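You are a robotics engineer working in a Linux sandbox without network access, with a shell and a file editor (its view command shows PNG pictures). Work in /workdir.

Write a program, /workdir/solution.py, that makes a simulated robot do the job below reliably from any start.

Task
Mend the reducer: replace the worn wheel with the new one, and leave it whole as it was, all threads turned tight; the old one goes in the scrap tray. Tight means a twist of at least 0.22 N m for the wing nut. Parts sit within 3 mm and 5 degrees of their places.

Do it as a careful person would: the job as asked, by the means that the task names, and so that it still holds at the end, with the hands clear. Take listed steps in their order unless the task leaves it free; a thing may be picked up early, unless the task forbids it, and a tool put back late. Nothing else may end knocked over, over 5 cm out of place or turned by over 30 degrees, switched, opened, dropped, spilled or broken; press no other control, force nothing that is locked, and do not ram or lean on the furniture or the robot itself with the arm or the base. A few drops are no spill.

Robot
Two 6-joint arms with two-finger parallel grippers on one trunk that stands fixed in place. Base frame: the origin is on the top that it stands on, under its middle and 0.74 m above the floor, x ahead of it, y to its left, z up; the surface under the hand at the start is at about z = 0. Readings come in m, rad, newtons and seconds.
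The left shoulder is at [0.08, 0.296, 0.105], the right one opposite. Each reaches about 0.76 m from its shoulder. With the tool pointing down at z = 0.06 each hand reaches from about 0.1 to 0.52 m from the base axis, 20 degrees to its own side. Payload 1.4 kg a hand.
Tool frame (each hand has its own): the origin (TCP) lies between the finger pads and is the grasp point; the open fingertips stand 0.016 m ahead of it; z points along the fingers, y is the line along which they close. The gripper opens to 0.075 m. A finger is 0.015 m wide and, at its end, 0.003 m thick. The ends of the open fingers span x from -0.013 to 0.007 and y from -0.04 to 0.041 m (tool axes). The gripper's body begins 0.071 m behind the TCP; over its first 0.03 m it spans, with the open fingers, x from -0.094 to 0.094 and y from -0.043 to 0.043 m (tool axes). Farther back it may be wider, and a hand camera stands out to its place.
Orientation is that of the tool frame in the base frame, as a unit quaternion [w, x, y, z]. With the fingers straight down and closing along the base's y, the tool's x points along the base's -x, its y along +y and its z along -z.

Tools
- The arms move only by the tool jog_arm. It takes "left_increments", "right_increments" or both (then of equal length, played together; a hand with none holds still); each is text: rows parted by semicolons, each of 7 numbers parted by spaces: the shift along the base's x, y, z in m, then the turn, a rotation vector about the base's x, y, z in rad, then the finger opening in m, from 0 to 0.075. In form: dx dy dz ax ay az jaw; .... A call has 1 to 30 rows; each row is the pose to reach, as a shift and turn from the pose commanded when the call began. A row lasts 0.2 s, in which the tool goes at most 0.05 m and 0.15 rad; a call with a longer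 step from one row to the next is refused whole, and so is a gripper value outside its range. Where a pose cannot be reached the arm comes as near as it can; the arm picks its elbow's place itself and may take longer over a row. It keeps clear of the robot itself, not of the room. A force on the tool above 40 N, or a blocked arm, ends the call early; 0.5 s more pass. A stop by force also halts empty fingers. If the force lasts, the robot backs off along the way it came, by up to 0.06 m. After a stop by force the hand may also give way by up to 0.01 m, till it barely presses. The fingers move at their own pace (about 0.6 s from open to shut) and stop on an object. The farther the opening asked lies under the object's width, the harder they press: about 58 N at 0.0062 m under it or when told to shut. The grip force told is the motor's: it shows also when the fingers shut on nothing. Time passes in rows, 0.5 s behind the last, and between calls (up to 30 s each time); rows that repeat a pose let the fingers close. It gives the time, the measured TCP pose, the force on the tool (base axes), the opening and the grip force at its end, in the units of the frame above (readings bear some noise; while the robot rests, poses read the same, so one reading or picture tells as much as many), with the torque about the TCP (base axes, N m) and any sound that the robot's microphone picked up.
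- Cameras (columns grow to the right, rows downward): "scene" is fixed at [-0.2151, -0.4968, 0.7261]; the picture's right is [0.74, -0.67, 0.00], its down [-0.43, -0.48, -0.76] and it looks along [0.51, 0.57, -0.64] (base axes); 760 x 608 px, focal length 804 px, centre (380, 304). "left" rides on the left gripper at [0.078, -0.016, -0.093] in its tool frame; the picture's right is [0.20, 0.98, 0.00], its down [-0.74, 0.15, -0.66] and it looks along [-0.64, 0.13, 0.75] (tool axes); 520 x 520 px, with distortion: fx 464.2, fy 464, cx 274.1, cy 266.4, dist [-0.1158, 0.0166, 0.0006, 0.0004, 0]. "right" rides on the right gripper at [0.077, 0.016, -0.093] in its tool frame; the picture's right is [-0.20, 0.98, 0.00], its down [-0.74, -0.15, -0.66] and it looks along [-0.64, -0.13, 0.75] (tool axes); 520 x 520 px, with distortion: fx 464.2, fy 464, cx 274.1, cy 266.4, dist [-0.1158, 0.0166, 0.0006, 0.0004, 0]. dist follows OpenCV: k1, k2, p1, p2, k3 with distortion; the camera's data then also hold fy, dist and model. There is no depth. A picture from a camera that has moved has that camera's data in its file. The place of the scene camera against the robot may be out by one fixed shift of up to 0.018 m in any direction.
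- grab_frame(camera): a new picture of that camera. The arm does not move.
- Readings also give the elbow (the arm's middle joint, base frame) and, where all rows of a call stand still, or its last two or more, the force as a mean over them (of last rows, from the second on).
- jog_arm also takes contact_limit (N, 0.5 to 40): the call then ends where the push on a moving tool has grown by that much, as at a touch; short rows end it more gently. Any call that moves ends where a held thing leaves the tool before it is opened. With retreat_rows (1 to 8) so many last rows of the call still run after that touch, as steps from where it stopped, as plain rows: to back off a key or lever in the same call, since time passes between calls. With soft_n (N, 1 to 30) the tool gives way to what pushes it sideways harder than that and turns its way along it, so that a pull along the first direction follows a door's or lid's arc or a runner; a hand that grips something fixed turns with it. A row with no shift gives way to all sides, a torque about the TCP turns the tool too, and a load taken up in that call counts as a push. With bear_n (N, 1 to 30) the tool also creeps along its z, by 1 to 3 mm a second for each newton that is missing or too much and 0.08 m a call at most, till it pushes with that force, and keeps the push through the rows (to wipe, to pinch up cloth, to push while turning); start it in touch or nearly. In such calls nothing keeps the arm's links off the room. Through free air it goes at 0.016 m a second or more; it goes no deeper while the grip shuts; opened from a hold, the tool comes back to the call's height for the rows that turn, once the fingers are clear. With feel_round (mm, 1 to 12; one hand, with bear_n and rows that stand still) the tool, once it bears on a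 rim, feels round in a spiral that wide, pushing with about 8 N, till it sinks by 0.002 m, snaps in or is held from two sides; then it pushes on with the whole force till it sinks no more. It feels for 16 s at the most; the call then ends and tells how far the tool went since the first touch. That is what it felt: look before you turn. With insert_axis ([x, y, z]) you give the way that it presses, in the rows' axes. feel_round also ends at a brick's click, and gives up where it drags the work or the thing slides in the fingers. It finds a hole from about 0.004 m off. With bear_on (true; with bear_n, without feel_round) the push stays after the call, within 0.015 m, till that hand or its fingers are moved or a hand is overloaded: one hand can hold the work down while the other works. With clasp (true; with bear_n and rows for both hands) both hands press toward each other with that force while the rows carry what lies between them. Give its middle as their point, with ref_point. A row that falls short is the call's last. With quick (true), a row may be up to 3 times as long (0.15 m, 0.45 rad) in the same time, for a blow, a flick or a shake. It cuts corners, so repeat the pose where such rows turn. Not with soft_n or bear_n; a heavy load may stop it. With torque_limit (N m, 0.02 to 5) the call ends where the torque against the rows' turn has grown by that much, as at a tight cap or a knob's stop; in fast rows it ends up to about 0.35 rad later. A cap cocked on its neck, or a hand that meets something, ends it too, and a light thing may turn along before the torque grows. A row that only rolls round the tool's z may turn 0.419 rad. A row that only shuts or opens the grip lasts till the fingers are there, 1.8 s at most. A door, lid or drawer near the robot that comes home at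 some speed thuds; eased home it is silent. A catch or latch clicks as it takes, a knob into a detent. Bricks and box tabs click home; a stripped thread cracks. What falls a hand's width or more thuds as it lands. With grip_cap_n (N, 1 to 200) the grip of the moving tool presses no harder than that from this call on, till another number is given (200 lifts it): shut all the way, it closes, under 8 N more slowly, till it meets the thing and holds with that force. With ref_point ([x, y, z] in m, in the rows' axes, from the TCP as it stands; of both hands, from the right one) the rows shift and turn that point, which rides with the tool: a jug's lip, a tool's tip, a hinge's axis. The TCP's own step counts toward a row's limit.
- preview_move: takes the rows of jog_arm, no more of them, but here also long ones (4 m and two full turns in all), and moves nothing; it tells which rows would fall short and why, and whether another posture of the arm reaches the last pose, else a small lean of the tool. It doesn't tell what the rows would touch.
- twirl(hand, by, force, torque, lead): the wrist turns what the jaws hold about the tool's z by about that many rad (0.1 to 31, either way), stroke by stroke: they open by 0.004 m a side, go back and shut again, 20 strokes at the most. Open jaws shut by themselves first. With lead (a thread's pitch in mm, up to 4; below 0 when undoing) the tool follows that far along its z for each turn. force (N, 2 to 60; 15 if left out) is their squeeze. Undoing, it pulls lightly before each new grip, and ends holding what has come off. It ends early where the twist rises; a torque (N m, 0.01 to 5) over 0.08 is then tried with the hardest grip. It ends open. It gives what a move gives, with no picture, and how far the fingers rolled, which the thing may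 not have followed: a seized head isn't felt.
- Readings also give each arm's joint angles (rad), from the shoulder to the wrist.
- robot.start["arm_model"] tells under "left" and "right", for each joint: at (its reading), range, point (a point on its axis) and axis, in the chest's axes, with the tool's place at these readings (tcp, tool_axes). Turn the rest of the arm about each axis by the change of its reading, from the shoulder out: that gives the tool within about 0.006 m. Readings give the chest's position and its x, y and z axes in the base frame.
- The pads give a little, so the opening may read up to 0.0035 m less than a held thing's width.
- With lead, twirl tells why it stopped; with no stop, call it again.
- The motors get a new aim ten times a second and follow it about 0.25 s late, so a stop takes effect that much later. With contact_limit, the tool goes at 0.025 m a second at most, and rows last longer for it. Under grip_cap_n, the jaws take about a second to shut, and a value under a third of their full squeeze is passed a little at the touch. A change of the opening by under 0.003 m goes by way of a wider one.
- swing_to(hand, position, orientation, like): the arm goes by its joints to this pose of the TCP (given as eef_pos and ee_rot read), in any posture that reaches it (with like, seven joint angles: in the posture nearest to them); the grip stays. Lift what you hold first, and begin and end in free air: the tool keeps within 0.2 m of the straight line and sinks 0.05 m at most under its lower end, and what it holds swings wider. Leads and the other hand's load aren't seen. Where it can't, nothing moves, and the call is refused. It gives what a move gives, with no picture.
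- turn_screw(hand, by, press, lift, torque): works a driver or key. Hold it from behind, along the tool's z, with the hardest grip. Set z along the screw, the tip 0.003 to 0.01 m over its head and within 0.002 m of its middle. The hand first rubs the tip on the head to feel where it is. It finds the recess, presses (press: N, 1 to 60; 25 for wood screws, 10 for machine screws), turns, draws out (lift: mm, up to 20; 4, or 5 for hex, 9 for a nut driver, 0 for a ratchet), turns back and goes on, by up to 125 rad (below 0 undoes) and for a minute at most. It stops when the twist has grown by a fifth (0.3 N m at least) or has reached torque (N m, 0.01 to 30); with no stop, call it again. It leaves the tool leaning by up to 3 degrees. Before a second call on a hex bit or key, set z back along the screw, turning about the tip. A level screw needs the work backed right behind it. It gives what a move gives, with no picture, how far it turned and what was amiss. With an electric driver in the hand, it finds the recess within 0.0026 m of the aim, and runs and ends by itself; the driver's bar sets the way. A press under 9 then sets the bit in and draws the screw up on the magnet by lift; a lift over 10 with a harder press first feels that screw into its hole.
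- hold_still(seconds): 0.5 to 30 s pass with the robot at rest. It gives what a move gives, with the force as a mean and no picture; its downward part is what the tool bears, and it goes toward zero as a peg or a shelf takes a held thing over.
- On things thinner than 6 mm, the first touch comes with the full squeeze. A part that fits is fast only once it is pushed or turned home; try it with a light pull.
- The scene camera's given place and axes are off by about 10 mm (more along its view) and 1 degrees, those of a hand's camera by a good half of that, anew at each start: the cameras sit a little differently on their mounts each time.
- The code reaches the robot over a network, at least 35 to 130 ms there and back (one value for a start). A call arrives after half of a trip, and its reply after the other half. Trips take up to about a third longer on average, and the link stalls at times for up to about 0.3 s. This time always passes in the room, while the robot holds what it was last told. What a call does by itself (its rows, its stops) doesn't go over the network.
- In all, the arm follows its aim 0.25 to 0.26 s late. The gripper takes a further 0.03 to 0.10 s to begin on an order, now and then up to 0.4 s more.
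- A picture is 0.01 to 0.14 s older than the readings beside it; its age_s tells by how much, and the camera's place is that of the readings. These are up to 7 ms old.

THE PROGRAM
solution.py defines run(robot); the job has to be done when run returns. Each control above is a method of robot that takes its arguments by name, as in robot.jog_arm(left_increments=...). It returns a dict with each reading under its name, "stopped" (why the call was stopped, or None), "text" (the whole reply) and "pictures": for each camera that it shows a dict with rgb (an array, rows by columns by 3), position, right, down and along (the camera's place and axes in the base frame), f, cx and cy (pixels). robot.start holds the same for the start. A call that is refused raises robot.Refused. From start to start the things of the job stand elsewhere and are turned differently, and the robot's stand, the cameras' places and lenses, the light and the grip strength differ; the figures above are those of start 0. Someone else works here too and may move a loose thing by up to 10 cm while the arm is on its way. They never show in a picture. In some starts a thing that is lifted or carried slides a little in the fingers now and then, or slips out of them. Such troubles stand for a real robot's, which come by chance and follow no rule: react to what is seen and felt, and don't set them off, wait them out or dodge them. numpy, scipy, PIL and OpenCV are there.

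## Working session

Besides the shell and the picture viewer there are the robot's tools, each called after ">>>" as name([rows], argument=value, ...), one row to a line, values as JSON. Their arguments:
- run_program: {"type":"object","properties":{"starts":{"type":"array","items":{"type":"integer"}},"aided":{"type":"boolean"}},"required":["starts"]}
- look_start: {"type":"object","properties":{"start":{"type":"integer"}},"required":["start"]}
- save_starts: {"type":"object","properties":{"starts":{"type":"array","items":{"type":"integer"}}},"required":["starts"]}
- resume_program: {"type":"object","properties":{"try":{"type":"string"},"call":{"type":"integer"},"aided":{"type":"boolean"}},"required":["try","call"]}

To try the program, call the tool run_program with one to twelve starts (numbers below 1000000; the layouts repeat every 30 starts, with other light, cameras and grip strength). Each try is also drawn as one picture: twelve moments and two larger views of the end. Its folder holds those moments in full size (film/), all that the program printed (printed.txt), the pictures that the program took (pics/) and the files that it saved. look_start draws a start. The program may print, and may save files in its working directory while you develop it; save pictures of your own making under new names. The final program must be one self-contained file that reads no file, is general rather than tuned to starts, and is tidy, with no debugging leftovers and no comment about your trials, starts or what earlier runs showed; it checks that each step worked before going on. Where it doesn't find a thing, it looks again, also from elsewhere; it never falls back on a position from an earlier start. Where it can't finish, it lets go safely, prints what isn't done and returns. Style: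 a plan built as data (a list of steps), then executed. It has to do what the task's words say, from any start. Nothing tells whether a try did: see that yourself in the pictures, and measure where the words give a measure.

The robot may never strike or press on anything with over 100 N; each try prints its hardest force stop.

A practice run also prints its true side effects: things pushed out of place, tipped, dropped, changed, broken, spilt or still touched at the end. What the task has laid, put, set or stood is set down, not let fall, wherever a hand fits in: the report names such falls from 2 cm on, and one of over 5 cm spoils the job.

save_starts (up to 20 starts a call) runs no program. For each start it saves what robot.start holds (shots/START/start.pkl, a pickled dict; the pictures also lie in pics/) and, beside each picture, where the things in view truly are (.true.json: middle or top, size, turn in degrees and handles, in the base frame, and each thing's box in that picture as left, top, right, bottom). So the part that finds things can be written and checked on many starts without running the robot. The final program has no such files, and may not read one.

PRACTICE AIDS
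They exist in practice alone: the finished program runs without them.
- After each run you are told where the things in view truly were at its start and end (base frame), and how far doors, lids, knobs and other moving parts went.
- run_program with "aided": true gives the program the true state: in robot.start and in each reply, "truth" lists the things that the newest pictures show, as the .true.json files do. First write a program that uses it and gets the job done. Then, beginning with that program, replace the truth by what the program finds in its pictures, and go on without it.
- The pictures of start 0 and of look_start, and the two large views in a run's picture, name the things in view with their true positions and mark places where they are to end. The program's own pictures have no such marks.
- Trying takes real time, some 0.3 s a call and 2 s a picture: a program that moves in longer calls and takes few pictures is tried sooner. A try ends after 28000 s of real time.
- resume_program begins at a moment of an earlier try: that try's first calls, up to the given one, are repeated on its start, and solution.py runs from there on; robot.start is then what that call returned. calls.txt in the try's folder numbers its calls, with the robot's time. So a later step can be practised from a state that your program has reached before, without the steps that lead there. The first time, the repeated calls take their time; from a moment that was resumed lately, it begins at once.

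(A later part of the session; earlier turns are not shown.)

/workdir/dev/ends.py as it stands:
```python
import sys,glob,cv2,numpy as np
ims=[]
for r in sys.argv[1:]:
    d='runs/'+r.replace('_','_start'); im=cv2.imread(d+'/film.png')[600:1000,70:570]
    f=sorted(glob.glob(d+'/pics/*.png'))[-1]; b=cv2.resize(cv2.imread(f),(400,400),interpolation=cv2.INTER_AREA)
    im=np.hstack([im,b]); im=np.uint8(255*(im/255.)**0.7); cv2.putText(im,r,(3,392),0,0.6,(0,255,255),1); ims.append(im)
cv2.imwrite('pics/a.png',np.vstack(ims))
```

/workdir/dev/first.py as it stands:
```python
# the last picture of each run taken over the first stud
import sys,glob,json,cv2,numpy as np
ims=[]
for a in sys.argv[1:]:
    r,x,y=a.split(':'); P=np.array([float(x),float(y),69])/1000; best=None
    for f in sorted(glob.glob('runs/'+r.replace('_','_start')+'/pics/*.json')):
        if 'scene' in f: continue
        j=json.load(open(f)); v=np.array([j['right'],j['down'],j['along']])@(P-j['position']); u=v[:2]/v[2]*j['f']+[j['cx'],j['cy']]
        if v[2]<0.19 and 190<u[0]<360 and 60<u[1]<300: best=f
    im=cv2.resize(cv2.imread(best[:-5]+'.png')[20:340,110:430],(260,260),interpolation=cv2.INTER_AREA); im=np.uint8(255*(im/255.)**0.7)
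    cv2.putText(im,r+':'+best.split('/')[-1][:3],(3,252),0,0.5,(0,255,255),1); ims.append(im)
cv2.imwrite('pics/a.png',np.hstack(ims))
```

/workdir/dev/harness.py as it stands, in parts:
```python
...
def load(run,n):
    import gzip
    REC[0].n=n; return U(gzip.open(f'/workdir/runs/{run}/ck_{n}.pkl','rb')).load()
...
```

>>> run_program(starts=[462,463,466,471,473,474,477,480,483,484,485,489])

```text
start 462: the program ran to its end; ended at 851 s after 620 calls; force stops 0; side effects: none; picture: runs/056_start462/film.png
truly, at the start (base frame, m): keyed shaft middle [0.22, 0.15, 0.047], turned -180.0 degrees; new wheel middle [0.256, -0.017, 0.016], turned -101.0 degrees; side cover middle [0.22, 0.15, 0.061], turned -90.0 degrees; wing nut middle [0.18, 0.19, 0.069], turned -90.0 degrees; wing nut middle [0.26, 0.11, 0.069], turned -90.0 degrees; scrap tray top [0.226, -0.175, 0.004], turned -95.0 degrees; leaflet middle [0.432, 0.176, 0.133], turned -89.0 degrees; reducer housing middle [0.227, 0.14, 0.036], turned -90.0 degrees; scrap tray middle [0.226, -0.175, 0.018], turned -95.0 degrees
truly, at the end (base frame, m): keyed shaft middle [0.22, 0.15, 0.047], turned 180.0 degrees; side cover middle [0.22, 0.15, 0.061], turned -90.0 degrees; wing nut middle [0.18, 0.19, 0.069], turned 91.0 degrees; wing nut middle [0.26, 0.11, 0.069], turned -83.0 degrees; worn wheel middle [0.225, -0.177, 0.02], turned 94.0 degrees; scrap tray top [0.226, -0.175, 0.004], turned -95.0 degrees; scrap tray middle [0.226, -0.175, 0.018], turned -95.0 degrees; reducer housing middle [0.227, 0.14, 0.036], turned -90.0 degrees; leaflet middle [0.432, 0.176, 0.133], turned -89.0 degrees
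The reducer is mended.

start 463: the program ran to its end; ended at 818 s after 589 calls; force stops 0; side effects: none; picture: runs/056_start463/film.png
truly, at the start (base frame, m): keyed shaft middle [0.22, 0.05, 0.047], turned -180.0 degrees; new wheel middle [0.256, -0.101, 0.016], turned 32.0 degrees; side cover middle [0.22, 0.05, 0.061], turned -90.0 degrees; wing nut middle [0.18, 0.09, 0.069], turned -90.0 degrees; wing nut middle [0.26, 0.01, 0.069], turned -90.0 degrees; scrap tray middle [0.309, -0.249, 0.018], turned -89.0 degrees; leaflet middle [0.473, 0.137, 0.133], turned -81.0 degrees; reducer housing middle [0.227, 0.04, 0.036], turned -90.0 degrees
truly, at the end (base frame, m): keyed shaft middle [0.22, 0.05, 0.047], turned 180.0 degrees; side cover middle [0.22, 0.05, 0.061], turned -90.0 degrees; wing nut middle [0.18, 0.09, 0.069], turned 71.0 degrees; wing nut middle [0.26, 0.01, 0.069], turned 75.0 degrees; worn wheel middle [0.311, -0.249, 0.02], turned 81.0 degrees; scrap tray top [0.309, -0.249, 0.004], turned -89.0 degrees; scrap tray middle [0.309, -0.249, 0.018], turned -89.0 degrees; leaflet middle [0.473, 0.137, 0.133], turned -81.0 degrees; reducer housing middle [0.227, 0.04, 0.036], turned -90.0 degrees
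The reducer is mended.

start 466: the program ran to its end; ended at 890 s after 627 calls; force stops 0; side effects: none; picture: runs/056_start466/film.png
truly, at the start (base frame, m): keyed shaft middle [0.22, 0.15, 0.047], turned -180.0 degrees; new wheel middle [0.282, 0.0, 0.016], turned 49.0 degrees; side cover middle [0.22, 0.15, 0.061], turned -90.0 degrees; wing nut middle [0.18, 0.19, 0.069], turned -90.0 degrees; wing nut middle [0.26, 0.11, 0.069], turned -90.0 degrees; scrap tray top [0.311, -0.201, 0.004], turned -91.0 degrees; scrap tray middle [0.311, -0.201, 0.018], turned -91.0 degrees; leaflet middle [0.491, 0.252, 0.133], turned -74.0 degrees; reducer housing middle [0.227, 0.14, 0.036], turned -90.0 degrees
truly, at the end (base frame, m): keyed shaft middle [0.22, 0.15, 0.047], turned 179.0 degrees; side cover middle [0.22, 0.15, 0.061], turned -90.0 degrees; wing nut middle [0.26, 0.11, 0.069], turned -93.0 degrees; worn wheel middle [0.314, -0.201, 0.02], turned 89.0 degrees; scrap tray top [0.311, -0.201, 0.004], turned -91.0 degrees; scrap tray middle [0.311, -0.201, 0.018], turned -91.0 degrees; reducer housing middle [0.227, 0.14, 0.036], turned -90.0 degrees; leaflet middle [0.491, 0.252, 0.133], turned -74.0 degrees
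The reducer is mended.

start 471: the program ran to its end; ended at 760 s after 548 calls; force stops 0; side effects: none; picture: runs/056_start471/film.png
truly, at the start (base frame, m): keyed shaft middle [0.22, 0.15, 0.047], turned -180.0 degrees; new wheel middle [0.344, 0.147, 0.016], turned 28.0 degrees; side cover middle [0.22, 0.15, 0.061], turned -90.0 degrees; wing nut middle [0.18, 0.19, 0.069], turned -90.0 degrees; wing nut middle [0.26, 0.11, 0.069], turned -90.0 degrees; scrap tray top [0.167, -0.137, 0.004], turned -112.0 degrees; reducer housing middle [0.227, 0.14, 0.036], turned -90.0 degrees; leaflet middle [0.532, 0.03, 0.133], turned -97.0 degrees; scrap tray middle [0.167, -0.137, 0.018], turned -112.0 degrees
truly, at the end (base frame, m): keyed shaft middle [0.22, 0.15, 0.047], turned 180.0 degrees; side cover middle [0.22, 0.15, 0.061], turned -90.0 degrees; wing nut middle [0.18, 0.19, 0.069], turned 90.0 degrees; wing nut middle [0.26, 0.11, 0.069], turned -90.0 degrees; reducer housing middle [0.227, 0.14, 0.036], turned -90.0 degrees; scrap tray middle [0.167, -0.137, 0.018], turned -112.0 degrees; leaflet middle [0.532, 0.03, 0.133], turned -97.0 degrees
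The reducer is mended.

start 473: the program ran to its end; ended at 863 s after 644 calls; force stops 0; side effects: none; picture: runs/056_start473/film.png
truly, at the start (base frame, m): keyed shaft middle [0.22, 0.05, 0.047], turned -180.0 degrees; new wheel middle [0.063, 0.155, 0.016], turned 44.0 degrees; side cover middle [0.22, 0.05, 0.061], turned -90.0 degrees; wing nut middle [0.18, 0.09, 0.069], turned -90.0 degrees; wing nut middle [0.26, 0.01, 0.069], turned -90.0 degrees; scrap tray top [0.254, -0.185, 0.004], turned 46.0 degrees; scrap tray middle [0.254, -0.185, 0.018], turned 46.0 degrees; leaflet middle [0.551, 0.084, 0.133], turned -92.0 degrees; reducer housing middle [0.227, 0.04, 0.036], turned -90.0 degrees
truly, at the end (base frame, m): keyed shaft middle [0.22, 0.05, 0.047], turned 180.0 degrees; steel spacer middle [0.221, 0.05, 0.056], turned -90.0 degrees; side cover middle [0.22, 0.05, 0.061], turned -90.0 degrees; wing nut middle [0.18, 0.09, 0.069], turned 72.0 degrees; wing nut middle [0.26, 0.01, 0.069], turned -105.0 degrees; worn wheel middle [0.252, -0.188, 0.02], turned 96.0 degrees; scrap tray middle [0.254, -0.185, 0.018], turned 46.0 degrees; reducer housing middle [0.227, 0.04, 0.036], turned -90.0 degrees; leaflet middle [0.551, 0.084, 0.133], turned -92.0 degrees
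The reducer is mended.

start 474: the program ran to its end; ended at 837 s after 632 calls; force stops 0; side effects: none; picture: runs/056_start474/film.png
truly, at the start (base frame, m): keyed shaft middle [0.22, 0.15, 0.047], turned -180.0 degrees; new wheel middle [0.141, -0.003, 0.016], turned 110.0 degrees; side cover middle [0.22, 0.15, 0.061], turned -90.0 degrees; wing nut middle [0.18, 0.19, 0.069], turned -90.0 degrees; wing nut middle [0.26, 0.11, 0.069], turned -90.0 degrees; scrap tray top [0.214, -0.205, 0.004], turned -106.0 degrees; reducer housing middle [0.227, 0.14, 0.036], turned -90.0 degrees; leaflet middle [0.431, 0.116, 0.133], turned -89.0 degrees; scrap tray middle [0.214, -0.205, 0.018], turned -106.0 degrees
truly, at the end (base frame, m): keyed shaft middle [0.219, 0.149, 0.047], turned 178.0 degrees; side cover middle [0.219, 0.149, 0.061], turned -92.0 degrees; wing nut middle [0.18, 0.19, 0.069], turned 95.0 degrees; wing nut middle [0.258, 0.107, 0.069], turned -83.0 degrees; scrap tray middle [0.214, -0.205, 0.018], turned -106.0 degrees; reducer housing middle [0.226, 0.139, 0.036], turned -92.0 degrees; leaflet middle [0.431, 0.116, 0.133], turned -89.0 degrees
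fit the new wheel: the left arm was stopped: stopped in row 8 (left hand): the held thing left the tool; the commanded pose is now the measured one
The reducer is mended.

start 477: the program ran to its end; ended at 824 s after 592 calls; force stops 0; side effects: none; picture: runs/056_start477/film.png
truly, at the start (base frame, m): keyed shaft middle [0.22, 0.15, 0.047], turned -180.0 degrees; new wheel middle [0.19, 0.298, 0.016], turned 60.0 degrees; side cover middle [0.22, 0.15, 0.061], turned -90.0 degrees; wing nut middle [0.18, 0.19, 0.069], turned -90.0 degrees; wing nut middle [0.26, 0.11, 0.069], turned -90.0 degrees; scrap tray top [0.311, -0.212, 0.004], turned -53.0 degrees; scrap tray middle [0.311, -0.212, 0.018], turned -53.0 degrees; leaflet middle [0.545, 0.107, 0.133], turned -91.0 degrees; reducer housing middle [0.227, 0.14, 0.036], turned -90.0 degrees
truly, at the end (base frame, m): keyed shaft middle [0.22, 0.15, 0.047], turned 180.0 degrees; side cover middle [0.22, 0.15, 0.061], turned -90.0 degrees; wing nut middle [0.26, 0.11, 0.069], turned -85.0 degrees; worn wheel middle [0.307, -0.218, 0.02], turned 87.0 degrees; scrap tray top [0.311, -0.212, 0.004], turned -53.0 degrees; scrap tray middle [0.311, -0.212, 0.018], turned -53.0 degrees; reducer housing middle [0.227, 0.14, 0.036], turned -90.0 degrees; leaflet middle [0.545, 0.107, 0.133], turned -91.0 degrees
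The reducer is mended.

start 480: the program ran to its end; ended at 716 s after 538 calls; force stops 0; side effects: none; picture: runs/056_start480/film.png
truly, at the start (base frame, m): keyed shaft middle [0.22, 0.15, 0.047], turned -180.0 degrees; new wheel middle [0.069, 0.161, 0.016], turned 97.0 degrees; side cover middle [0.22, 0.15, 0.061], turned -90.0 degrees; wing nut middle [0.18, 0.19, 0.069], turned -90.0 degrees; wing nut middle [0.26, 0.11, 0.069], turned -90.0 degrees; scrap tray top [0.194, -0.069, 0.004], turned 83.0 degrees; leaflet middle [0.49, 0.27, 0.133], turned -88.0 degrees; reducer housing middle [0.227, 0.14, 0.036], turned -90.0 degrees; scrap tray middle [0.194, -0.069, 0.018], turned 83.0 degrees
truly, at the end (base frame, m): keyed shaft middle [0.22, 0.15, 0.047], turned 180.0 degrees; side cover middle [0.22, 0.15, 0.061], turned -90.0 degrees; wing nut middle [0.18, 0.19, 0.069], turned 83.0 degrees; wing nut middle [0.26, 0.11, 0.069], turned 88.0 degrees; worn wheel middle [0.194, -0.069, 0.02], turned 163.0 degrees; scrap tray top [0.194, -0.069, 0.004], turned 83.0 degrees; reducer housing middle [0.227, 0.141, 0.036], turned -90.0 degrees; leaflet middle [0.49, 0.27, 0.133], turned -88.0 degrees; scrap tray middle [0.194, -0.069, 0.018], turned 83.0 degrees
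The reducer is mended.

start 483: the program ran to its end; ended at 873 s after 604 calls; force stops 0; side effects: none; picture: runs/056_start483/film.png
truly, at the start (base frame, m): keyed shaft middle [0.17, 0.15, 0.047], turned -180.0 degrees; new wheel middle [0.247, 0.01, 0.016], turned 159.0 degrees; side cover middle [0.17, 0.15, 0.061], turned -90.0 degrees; wing nut middle [0.13, 0.19, 0.069], turned -90.0 degrees; wing nut middle [0.21, 0.11, 0.069], turned -90.0 degrees; scrap tray top [0.225, -0.121, 0.004], turned -98.0 degrees; reducer housing middle [0.177, 0.14, 0.036], turned -90.0 degrees; leaflet middle [0.456, 0.088, 0.133], turned -87.0 degrees; scrap tray middle [0.225, -0.121, 0.018], turned -98.0 degrees
truly, at the end (base frame, m): keyed shaft middle [0.171, 0.15, 0.047], turned -180.0 degrees; side cover middle [0.171, 0.15, 0.061], turned -90.0 degrees; wing nut middle [0.131, 0.19, 0.069], turned 74.0 degrees; wing nut middle [0.211, 0.11, 0.069], turned -97.0 degrees; worn wheel middle [0.224, -0.119, 0.02], turned 111.0 degrees; reducer housing middle [0.178, 0.141, 0.036], turned -90.0 degrees; scrap tray middle [0.225, -0.121, 0.018], turned -98.0 degrees; leaflet middle [0.456, 0.088, 0.133], turned -87.0 degrees
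The reducer is mended.

start 484: the program ran to its end; ended at 748 s after 528 calls; force stops 0; side effects: none; picture: runs/056_start484/film.png
truly, at the start (base frame, m): keyed shaft middle [0.22, -0.15, 0.047], turned -180.0 degrees; new wheel middle [0.051, -0.132, 0.016], turned -146.0 degrees; side cover middle [0.22, -0.15, 0.061], turned -90.0 degrees; wing nut middle [0.18, -0.11, 0.069], turned -90.0 degrees; wing nut middle [0.26, -0.19, 0.069], turned -90.0 degrees; scrap tray top [0.114, -0.508, 0.004], turned -87.0 degrees; leaflet middle [0.462, -0.235, 0.133], turned -89.0 degrees; reducer housing middle [0.227, -0.16, 0.036], turned -90.0 degrees; scrap tray middle [0.114, -0.508, 0.018], turned -87.0 degrees
truly, at the end (base frame, m): keyed shaft middle [0.22, -0.15, 0.047], turned 180.0 degrees; side cover middle [0.22, -0.15, 0.061], turned -90.0 degrees; wing nut middle [0.18, -0.11, 0.069], turned 13.0 degrees; wing nut middle [0.26, -0.19, 0.069], turned -13.0 degrees; worn wheel middle [0.112, -0.507, 0.02], turned 73.0 degrees; scrap tray top [0.114, -0.508, 0.004], turned -87.0 degrees; reducer housing middle [0.227, -0.16, 0.036], turned -90.0 degrees; scrap tray middle [0.114, -0.508, 0.018], turned -87.0 degrees; leaflet middle [0.462, -0.235, 0.133], turned -89.0 degrees
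The reducer is mended.

start 485: the program ran to its end; ended at 846 s after 592 calls; force stops 0; side effects: none; picture: runs/056_start485/film.png
truly, at the start (base frame, m): keyed shaft middle [0.22, -0.05, 0.047], turned -180.0 degrees; new wheel middle [0.108, 0.109, 0.016], turned 20.0 degrees; side cover middle [0.22, -0.05, 0.061], turned -90.0 degrees; wing nut middle [0.18, -0.01, 0.069], turned -90.0 degrees; wing nut middle [0.26, -0.09, 0.069], turned -90.0 degrees; scrap tray top [0.256, -0.239, 0.004], turned -19.0 degrees; scrap tray middle [0.256, -0.239, 0.018], turned -19.0 degrees; reducer housing middle [0.227, -0.06, 0.036], turned -90.0 degrees; leaflet middle [0.512, -0.098, 0.133], turned -101.0 degrees
truly, at the end (base frame, m): keyed shaft middle [0.22, -0.05, 0.047], turned -180.0 degrees; new wheel middle [0.22, -0.05, 0.034], turned 180.0 degrees; worn wheel middle [0.255, -0.24, 0.02], turned 141.0 degrees; scrap tray top [0.256, -0.239, 0.004], turned -19.0 degrees; scrap tray middle [0.256, -0.239, 0.018], turned -19.0 degrees; reducer housing middle [0.227, -0.059, 0.036], turned -90.0 degrees; leaflet middle [0.512, -0.098, 0.133], turned -101.0 degrees
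The reducer is mended.

start 489: the program ran to its end; ended at 742 s after 556 calls; force stops 0; side effects: none; picture: runs/056_start489/film.png
truly, at the start (base frame, m): keyed shaft middle [0.22, 0.15, 0.047], turned -180.0 degrees; new wheel middle [0.098, 0.16, 0.016], turned 131.0 degrees; side cover middle [0.22, 0.15, 0.061], turned -90.0 degrees; wing nut middle [0.18, 0.19, 0.069], turned -90.0 degrees; wing nut middle [0.26, 0.11, 0.069], turned -90.0 degrees; scrap tray top [0.177, -0.079, 0.004], turned 141.0 degrees; leaflet middle [0.503, 0.209, 0.133], turned -104.0 degrees; reducer housing middle [0.227, 0.14, 0.036], turned -90.0 degrees; scrap tray middle [0.177, -0.079, 0.018], turned 141.0 degrees
truly, at the end (base frame, m): keyed shaft middle [0.22, 0.15, 0.047], turned 180.0 degrees; side cover middle [0.22, 0.15, 0.061], turned -90.0 degrees; wing nut middle [0.18, 0.19, 0.069], turned 98.0 degrees; wing nut middle [0.26, 0.11, 0.069], turned -83.0 degrees; worn wheel middle [0.176, -0.08, 0.02], turned 151.0 degrees; scrap tray top [0.177, -0.079, 0.004], turned 141.0 degrees; reducer housing middle [0.227, 0.14, 0.036], turned -90.0 degrees; scrap tray middle [0.177, -0.079, 0.018], turned 141.0 degrees; leaflet middle [0.503, 0.209, 0.133], turned -104.0 degrees
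The reducer is mended.
```

View /workdir/runs/056_start485/film.png

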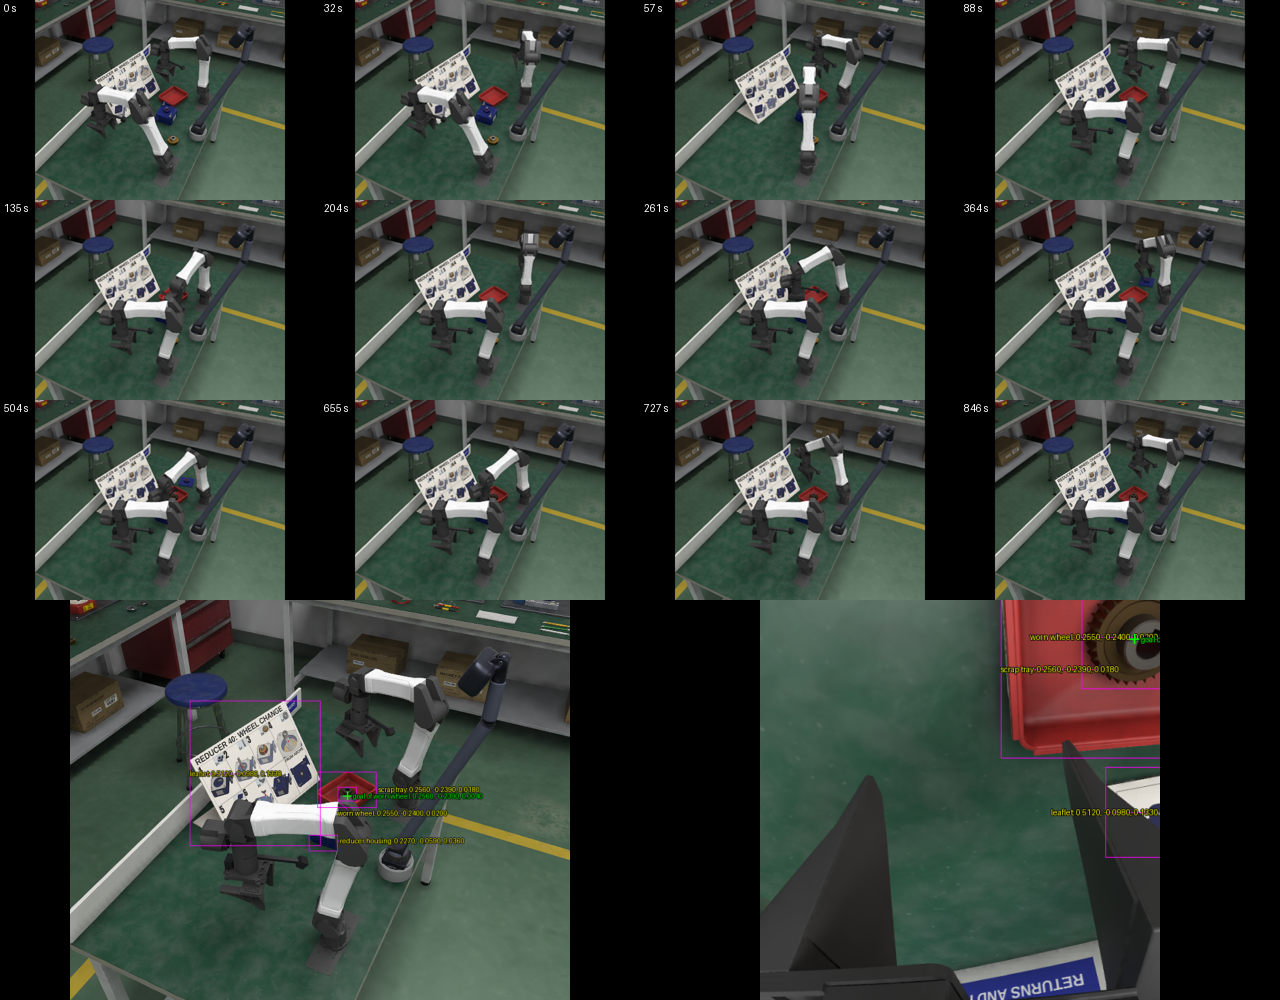

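```bash
cd /workdir && python3 dev/first.py 056_466:180:190 056_477:180:190 056_485:180:-10 056_485:260:-90 && cp pics/a.png pics/b.png && python3 dev/ends.py 056_471 056_474 056_485; cat runs/056_start474/printed.txt; ls runs/056_start474 runs/056_start474/film
```

```text
fit the new wheel: the left arm was stopped: stopped in row 8 (left hand): the held thing left the tool; the commanded pose is now the measured one
The reducer is mended.
runs/056_start474:
calls.txt
film
film.png
pics
printed.txt
solution.py

runs/056_start474/film:
00_0s.png
01_33s.png
02_50s.png
03_88s.png
04_135s.png
05_198s.png
06_253s.png
07_352s.png
08_487s.png
09_638s.png
10_714s.png
11_837s.png
```

View /workdir/pics/b.png

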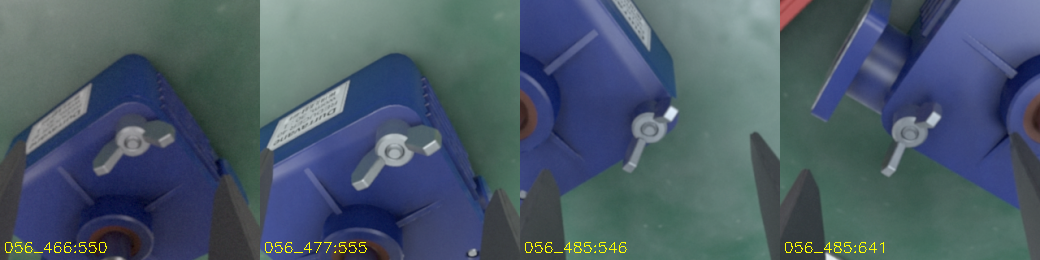

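View /workdir/pics/a.png

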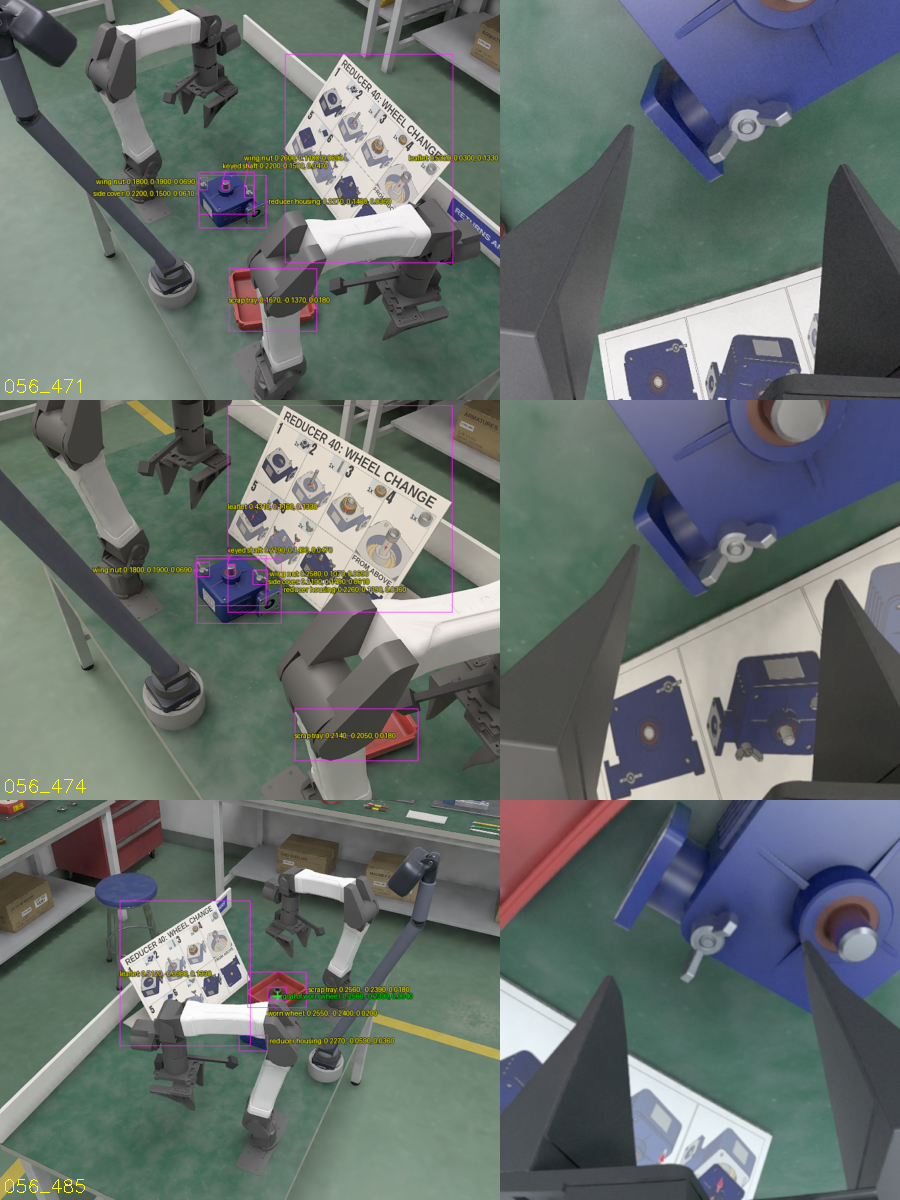

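```bash
cd /workdir && cat > dev/traypic.py <<'E'
# the last hand picture of each run that shows a place on the table
import sys,glob,json,cv2,numpy as np
ims=[]
for a in sys.argv[1:]:
    r,x,y=a.split(':'); P=np.array([float(x),float(y),20])/1000; best=None
    for f in sorted(glob.glob('runs/'+r.replace('_','_start')+'/pics/*.json')):
        if 'scene' in f: continue
        j=json.load(open(f)); v=np.array([j['right'],j['down'],j['along']])@(P-j['position']); u=v[:2]/v[2]*j['f']+[j['cx'],j['cy']]
        if 0<v[2]<0.26 and 150<u[0]<400 and 60<u[1]<380: best=f
    im=cv2.resize(cv2.imread(best[:-5]+'.png'),(300,300),interpolation=cv2.INTER_AREA); im=np.uint8(255*(im/255.)**0.7)
    cv2.putText(im,r+':'+best.split('/')[-1][:3],(3,292),0,0.5,(0,255,255),1); ims.append(im)
cv2.imwrite('pics/a.png',np.hstack(ims))
E
python3 dev/traypic.py 056_471:167:-137 056_474:214:-205; cat dev/pics.py; grep -n "left the tool" runs/056_start474/calls.txt | cut -c1-250; head -3 runs/056_start474/calls.txt | cut -c1-250
```

```text
import sys,glob,json,os,cv2,numpy as np
# usage: pics.py list run [a b] | pics.py SIZE COLS run:a-b[/step] ...
def allp(run):
    d=glob.glob(f'runs/{run.replace("_","_start")}')[0]
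    return sorted((int(os.path.basename(f).split('_')[0]),f) for f in glob.glob(d+'/pics/*.png'))
if sys.argv[1]=='list':
    a,b=map(int,sys.argv[3:5]) if len(sys.argv)>3 else (0,9999)
    o=[]
    for n,f in allp(sys.argv[2]):
        if a<=n<=b:
            j=json.load(open(f[:-4]+'.json')); s=os.path.basename(f).split('_')[1][0]
            R=np.array([j['right'],j['down'],j['along']]).T
            M=np.array([[0.2,0.98,0],[-0.74,0.15,-0.66],[-0.64,0.13,0.75]]) if s=='l' else np.array([[-0.2,0.98,0],[-0.74,-0.15,-0.66],[-0.64,-0.13,0.75]])
            p=np.array(j['position'])-R@M@np.array([0.078,-0.016 if s=='l' else 0.016,-0.093])
            o.append('%d%s(%.0f,%.0f,%.0f)'%(n,s,*(p*1000)))
    print(' '.join(o))
else:
    size,cols=int(sys.argv[1]),int(sys.argv[2]); ims=[]
    for arg in sys.argv[3:]:
        run,ns=arg.split(':'); ns,*st=ns.split('/'); want=set()
        for x in ns.split(','):
            a,*b=x.split('-'); want|=set(range(int(a),int(b[0] if b else a)+1))
        for n,f in [(n,f) for n,f in allp(run) if n in want][::int(st[0]) if st else 1]:
            im=cv2.imread(f); im=cv2.resize(np.uint8(255*(im/255.)**0.65),(size,size),interpolation=cv2.INTER_AREA)
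            cv2.putText(im,f'{run}:{n}',(3,size-6),0,0.42,(0,255,255),1); ims.append(im)
    while len(ims)%cols: ims.append(ims[0]*0)
    cv2.imwrite('pics/a.png',np.vstack([np.hstack(ims[i:i+cols]) for i in range(0,len(ims),cols)]))
1 0.2 s grab_frame
2 2.8 s jog_arm
3 2.8 s grab_frame
```

View /workdir/pics/a.png

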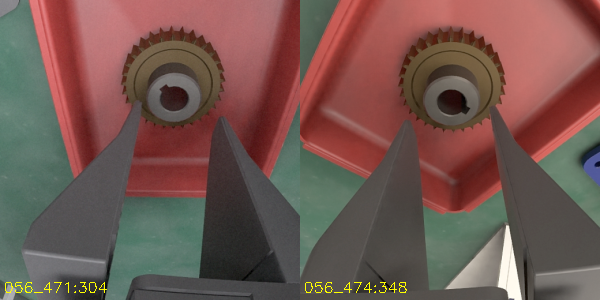

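```bash
cd /workdir && cmp solution.py dev/final_056.py && cmp solution.py runs/056_start474/solution.py && echo same; python3 dev/pics.py list 056_474 345 450
```

```text
same
348r(214,-206,69) 351l(177,149,136) 353l(90,-43,84) 359l(97,-83,65) 361l(98,-82,53) 367l(100,-81,49) 375l(180,150,130) 377l(188,178,136) 379l(147,17,141) 381l(86,-24,139) 383l(75,-43,138) 385l(117,-31,139) 387l(99,-43,83) 394l(103,-86,68) 396l(101,-87,53) 402l(102,-88,49) 404l(221,149,132) 411l(219,151,128) 429l(217,151,81) 431l(168,499,73) 437l(184,518,46) 440l(187,517,32) 447l(184,518,35) 450l(212,151,126)
```

```bash
cd /workdir && python3 dev/pics.py 240 5 056_474:361,367,375,379,387,394,402,404,411,429
```

```text
(no output)
```

View /workdir/pics/a.png

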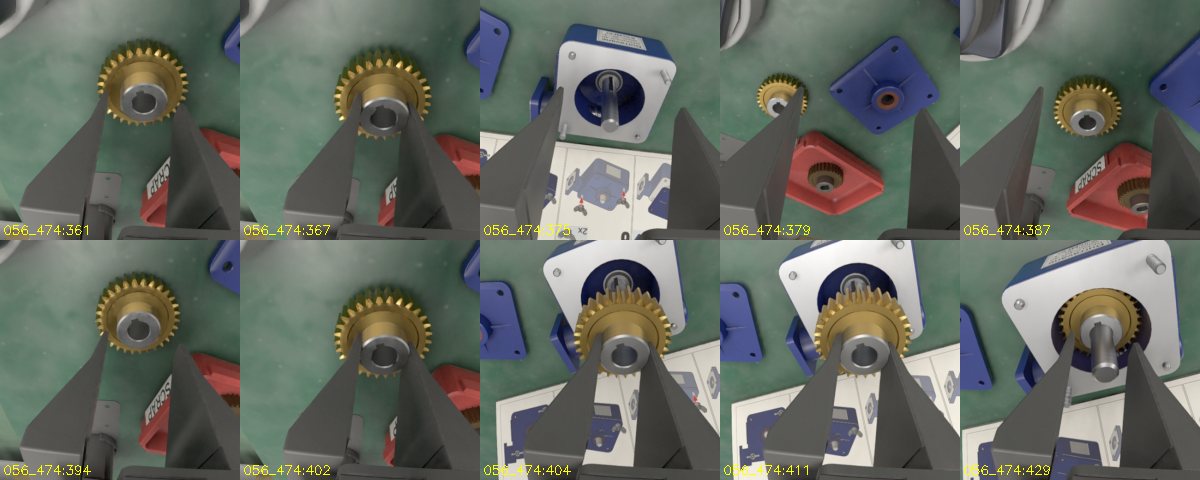

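```bash
cd /workdir && grep -n -i -E "truth|open\(|imwrite|pickle|sleep|debug|todo|trial|start [0-9]|earlier run|layout" solution.py; echo ---; grep -n "print(" solution.py; echo ---; cat src/i_run.py; python3 - <<'E'
import ast,re
s=open('/workdir/solution.py').read(); t=ast.parse(s)
names=[n.name for n in ast.walk(t) if isinstance(n,(ast.FunctionDef,ast.ClassDef))]+[x.id for n in t.body if isinstance(n,ast.Assign) for y in n.targets for x in ast.walk(y) if isinstance(x,ast.Name)]
print('unused:',[n for n in set(names) if len(re.findall(r'\b'+n+r'\b',s))<2 and not n.startswith('__')])
E
```

```text
---
2112:            print(f"{name}: {trouble}")
2122:            print("Not done: " + "; ".join(name for name, *_ in plan[index:]))
2124:    print("The reducer is mended.")
---
# ---------------------------------------------------------------- the job

def make_plan(fitter):
    """The steps: what each is called, what does it, and to what."""
    first, second = fitter.nuts
    return [
        ("find the reducer", fitter.find_reducer),
        ("map the table", fitter.sweep),
        ("find the new wheel", fitter.locate, fitter.new),
        ("find the scrap tray", fitter.locate, fitter.tray),
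        ("make room to turn the wing nuts", fitter.make_room),
        ("take off the first wing nut", fitter.unscrew, first),
        ("take off the second wing nut", fitter.unscrew, second),
        ("take off the cover", fitter.lay_aside, fitter.cover),
        ("take off the spacer", fitter.lay_aside, fitter.spacer),
        ("put the worn wheel in the scrap tray", fitter.scrap, fitter.worn),
        ("fit the new wheel", fitter.fit_wheel, fitter.new),
        ("fit the spacer", fitter.fit, fitter.spacer),
        ("fit the cover", fitter.fit, fitter.cover),
        ("put on the first wing nut", fitter.fit, first),
        ("tighten the first wing nut", fitter.screw_tight, first),
        ("put on the second wing nut", fitter.fit, second),
        ("tighten the second wing nut", fitter.screw_tight, second),
        ("leave the reducer where it stood", fitter.slide_back),
        ("take the hand away", fitter.withdraw),
    ]


def attempt(fitter, name, action, *things):
    """Do a step, and after a mishap try it again; tells whether it got done."""
    for mishaps in range(9):
        try:
            if mishaps:
                fitter.recover()
            action(*things)
            return True
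        except Exception as trouble:
            print(f"{name}: {trouble}")
    return False


def run(robot):
    fitter = Fitter(robot)
    plan = make_plan(fitter)
    for index, step in enumerate(plan):
        if not attempt(fitter, *step):
            attempt(fitter, "let go", fitter.give_up)
            print("Not done: " + "; ".join(name for name, *_ in plan[index:]))
            return
    print("The reducer is mended.")
unused: []
```

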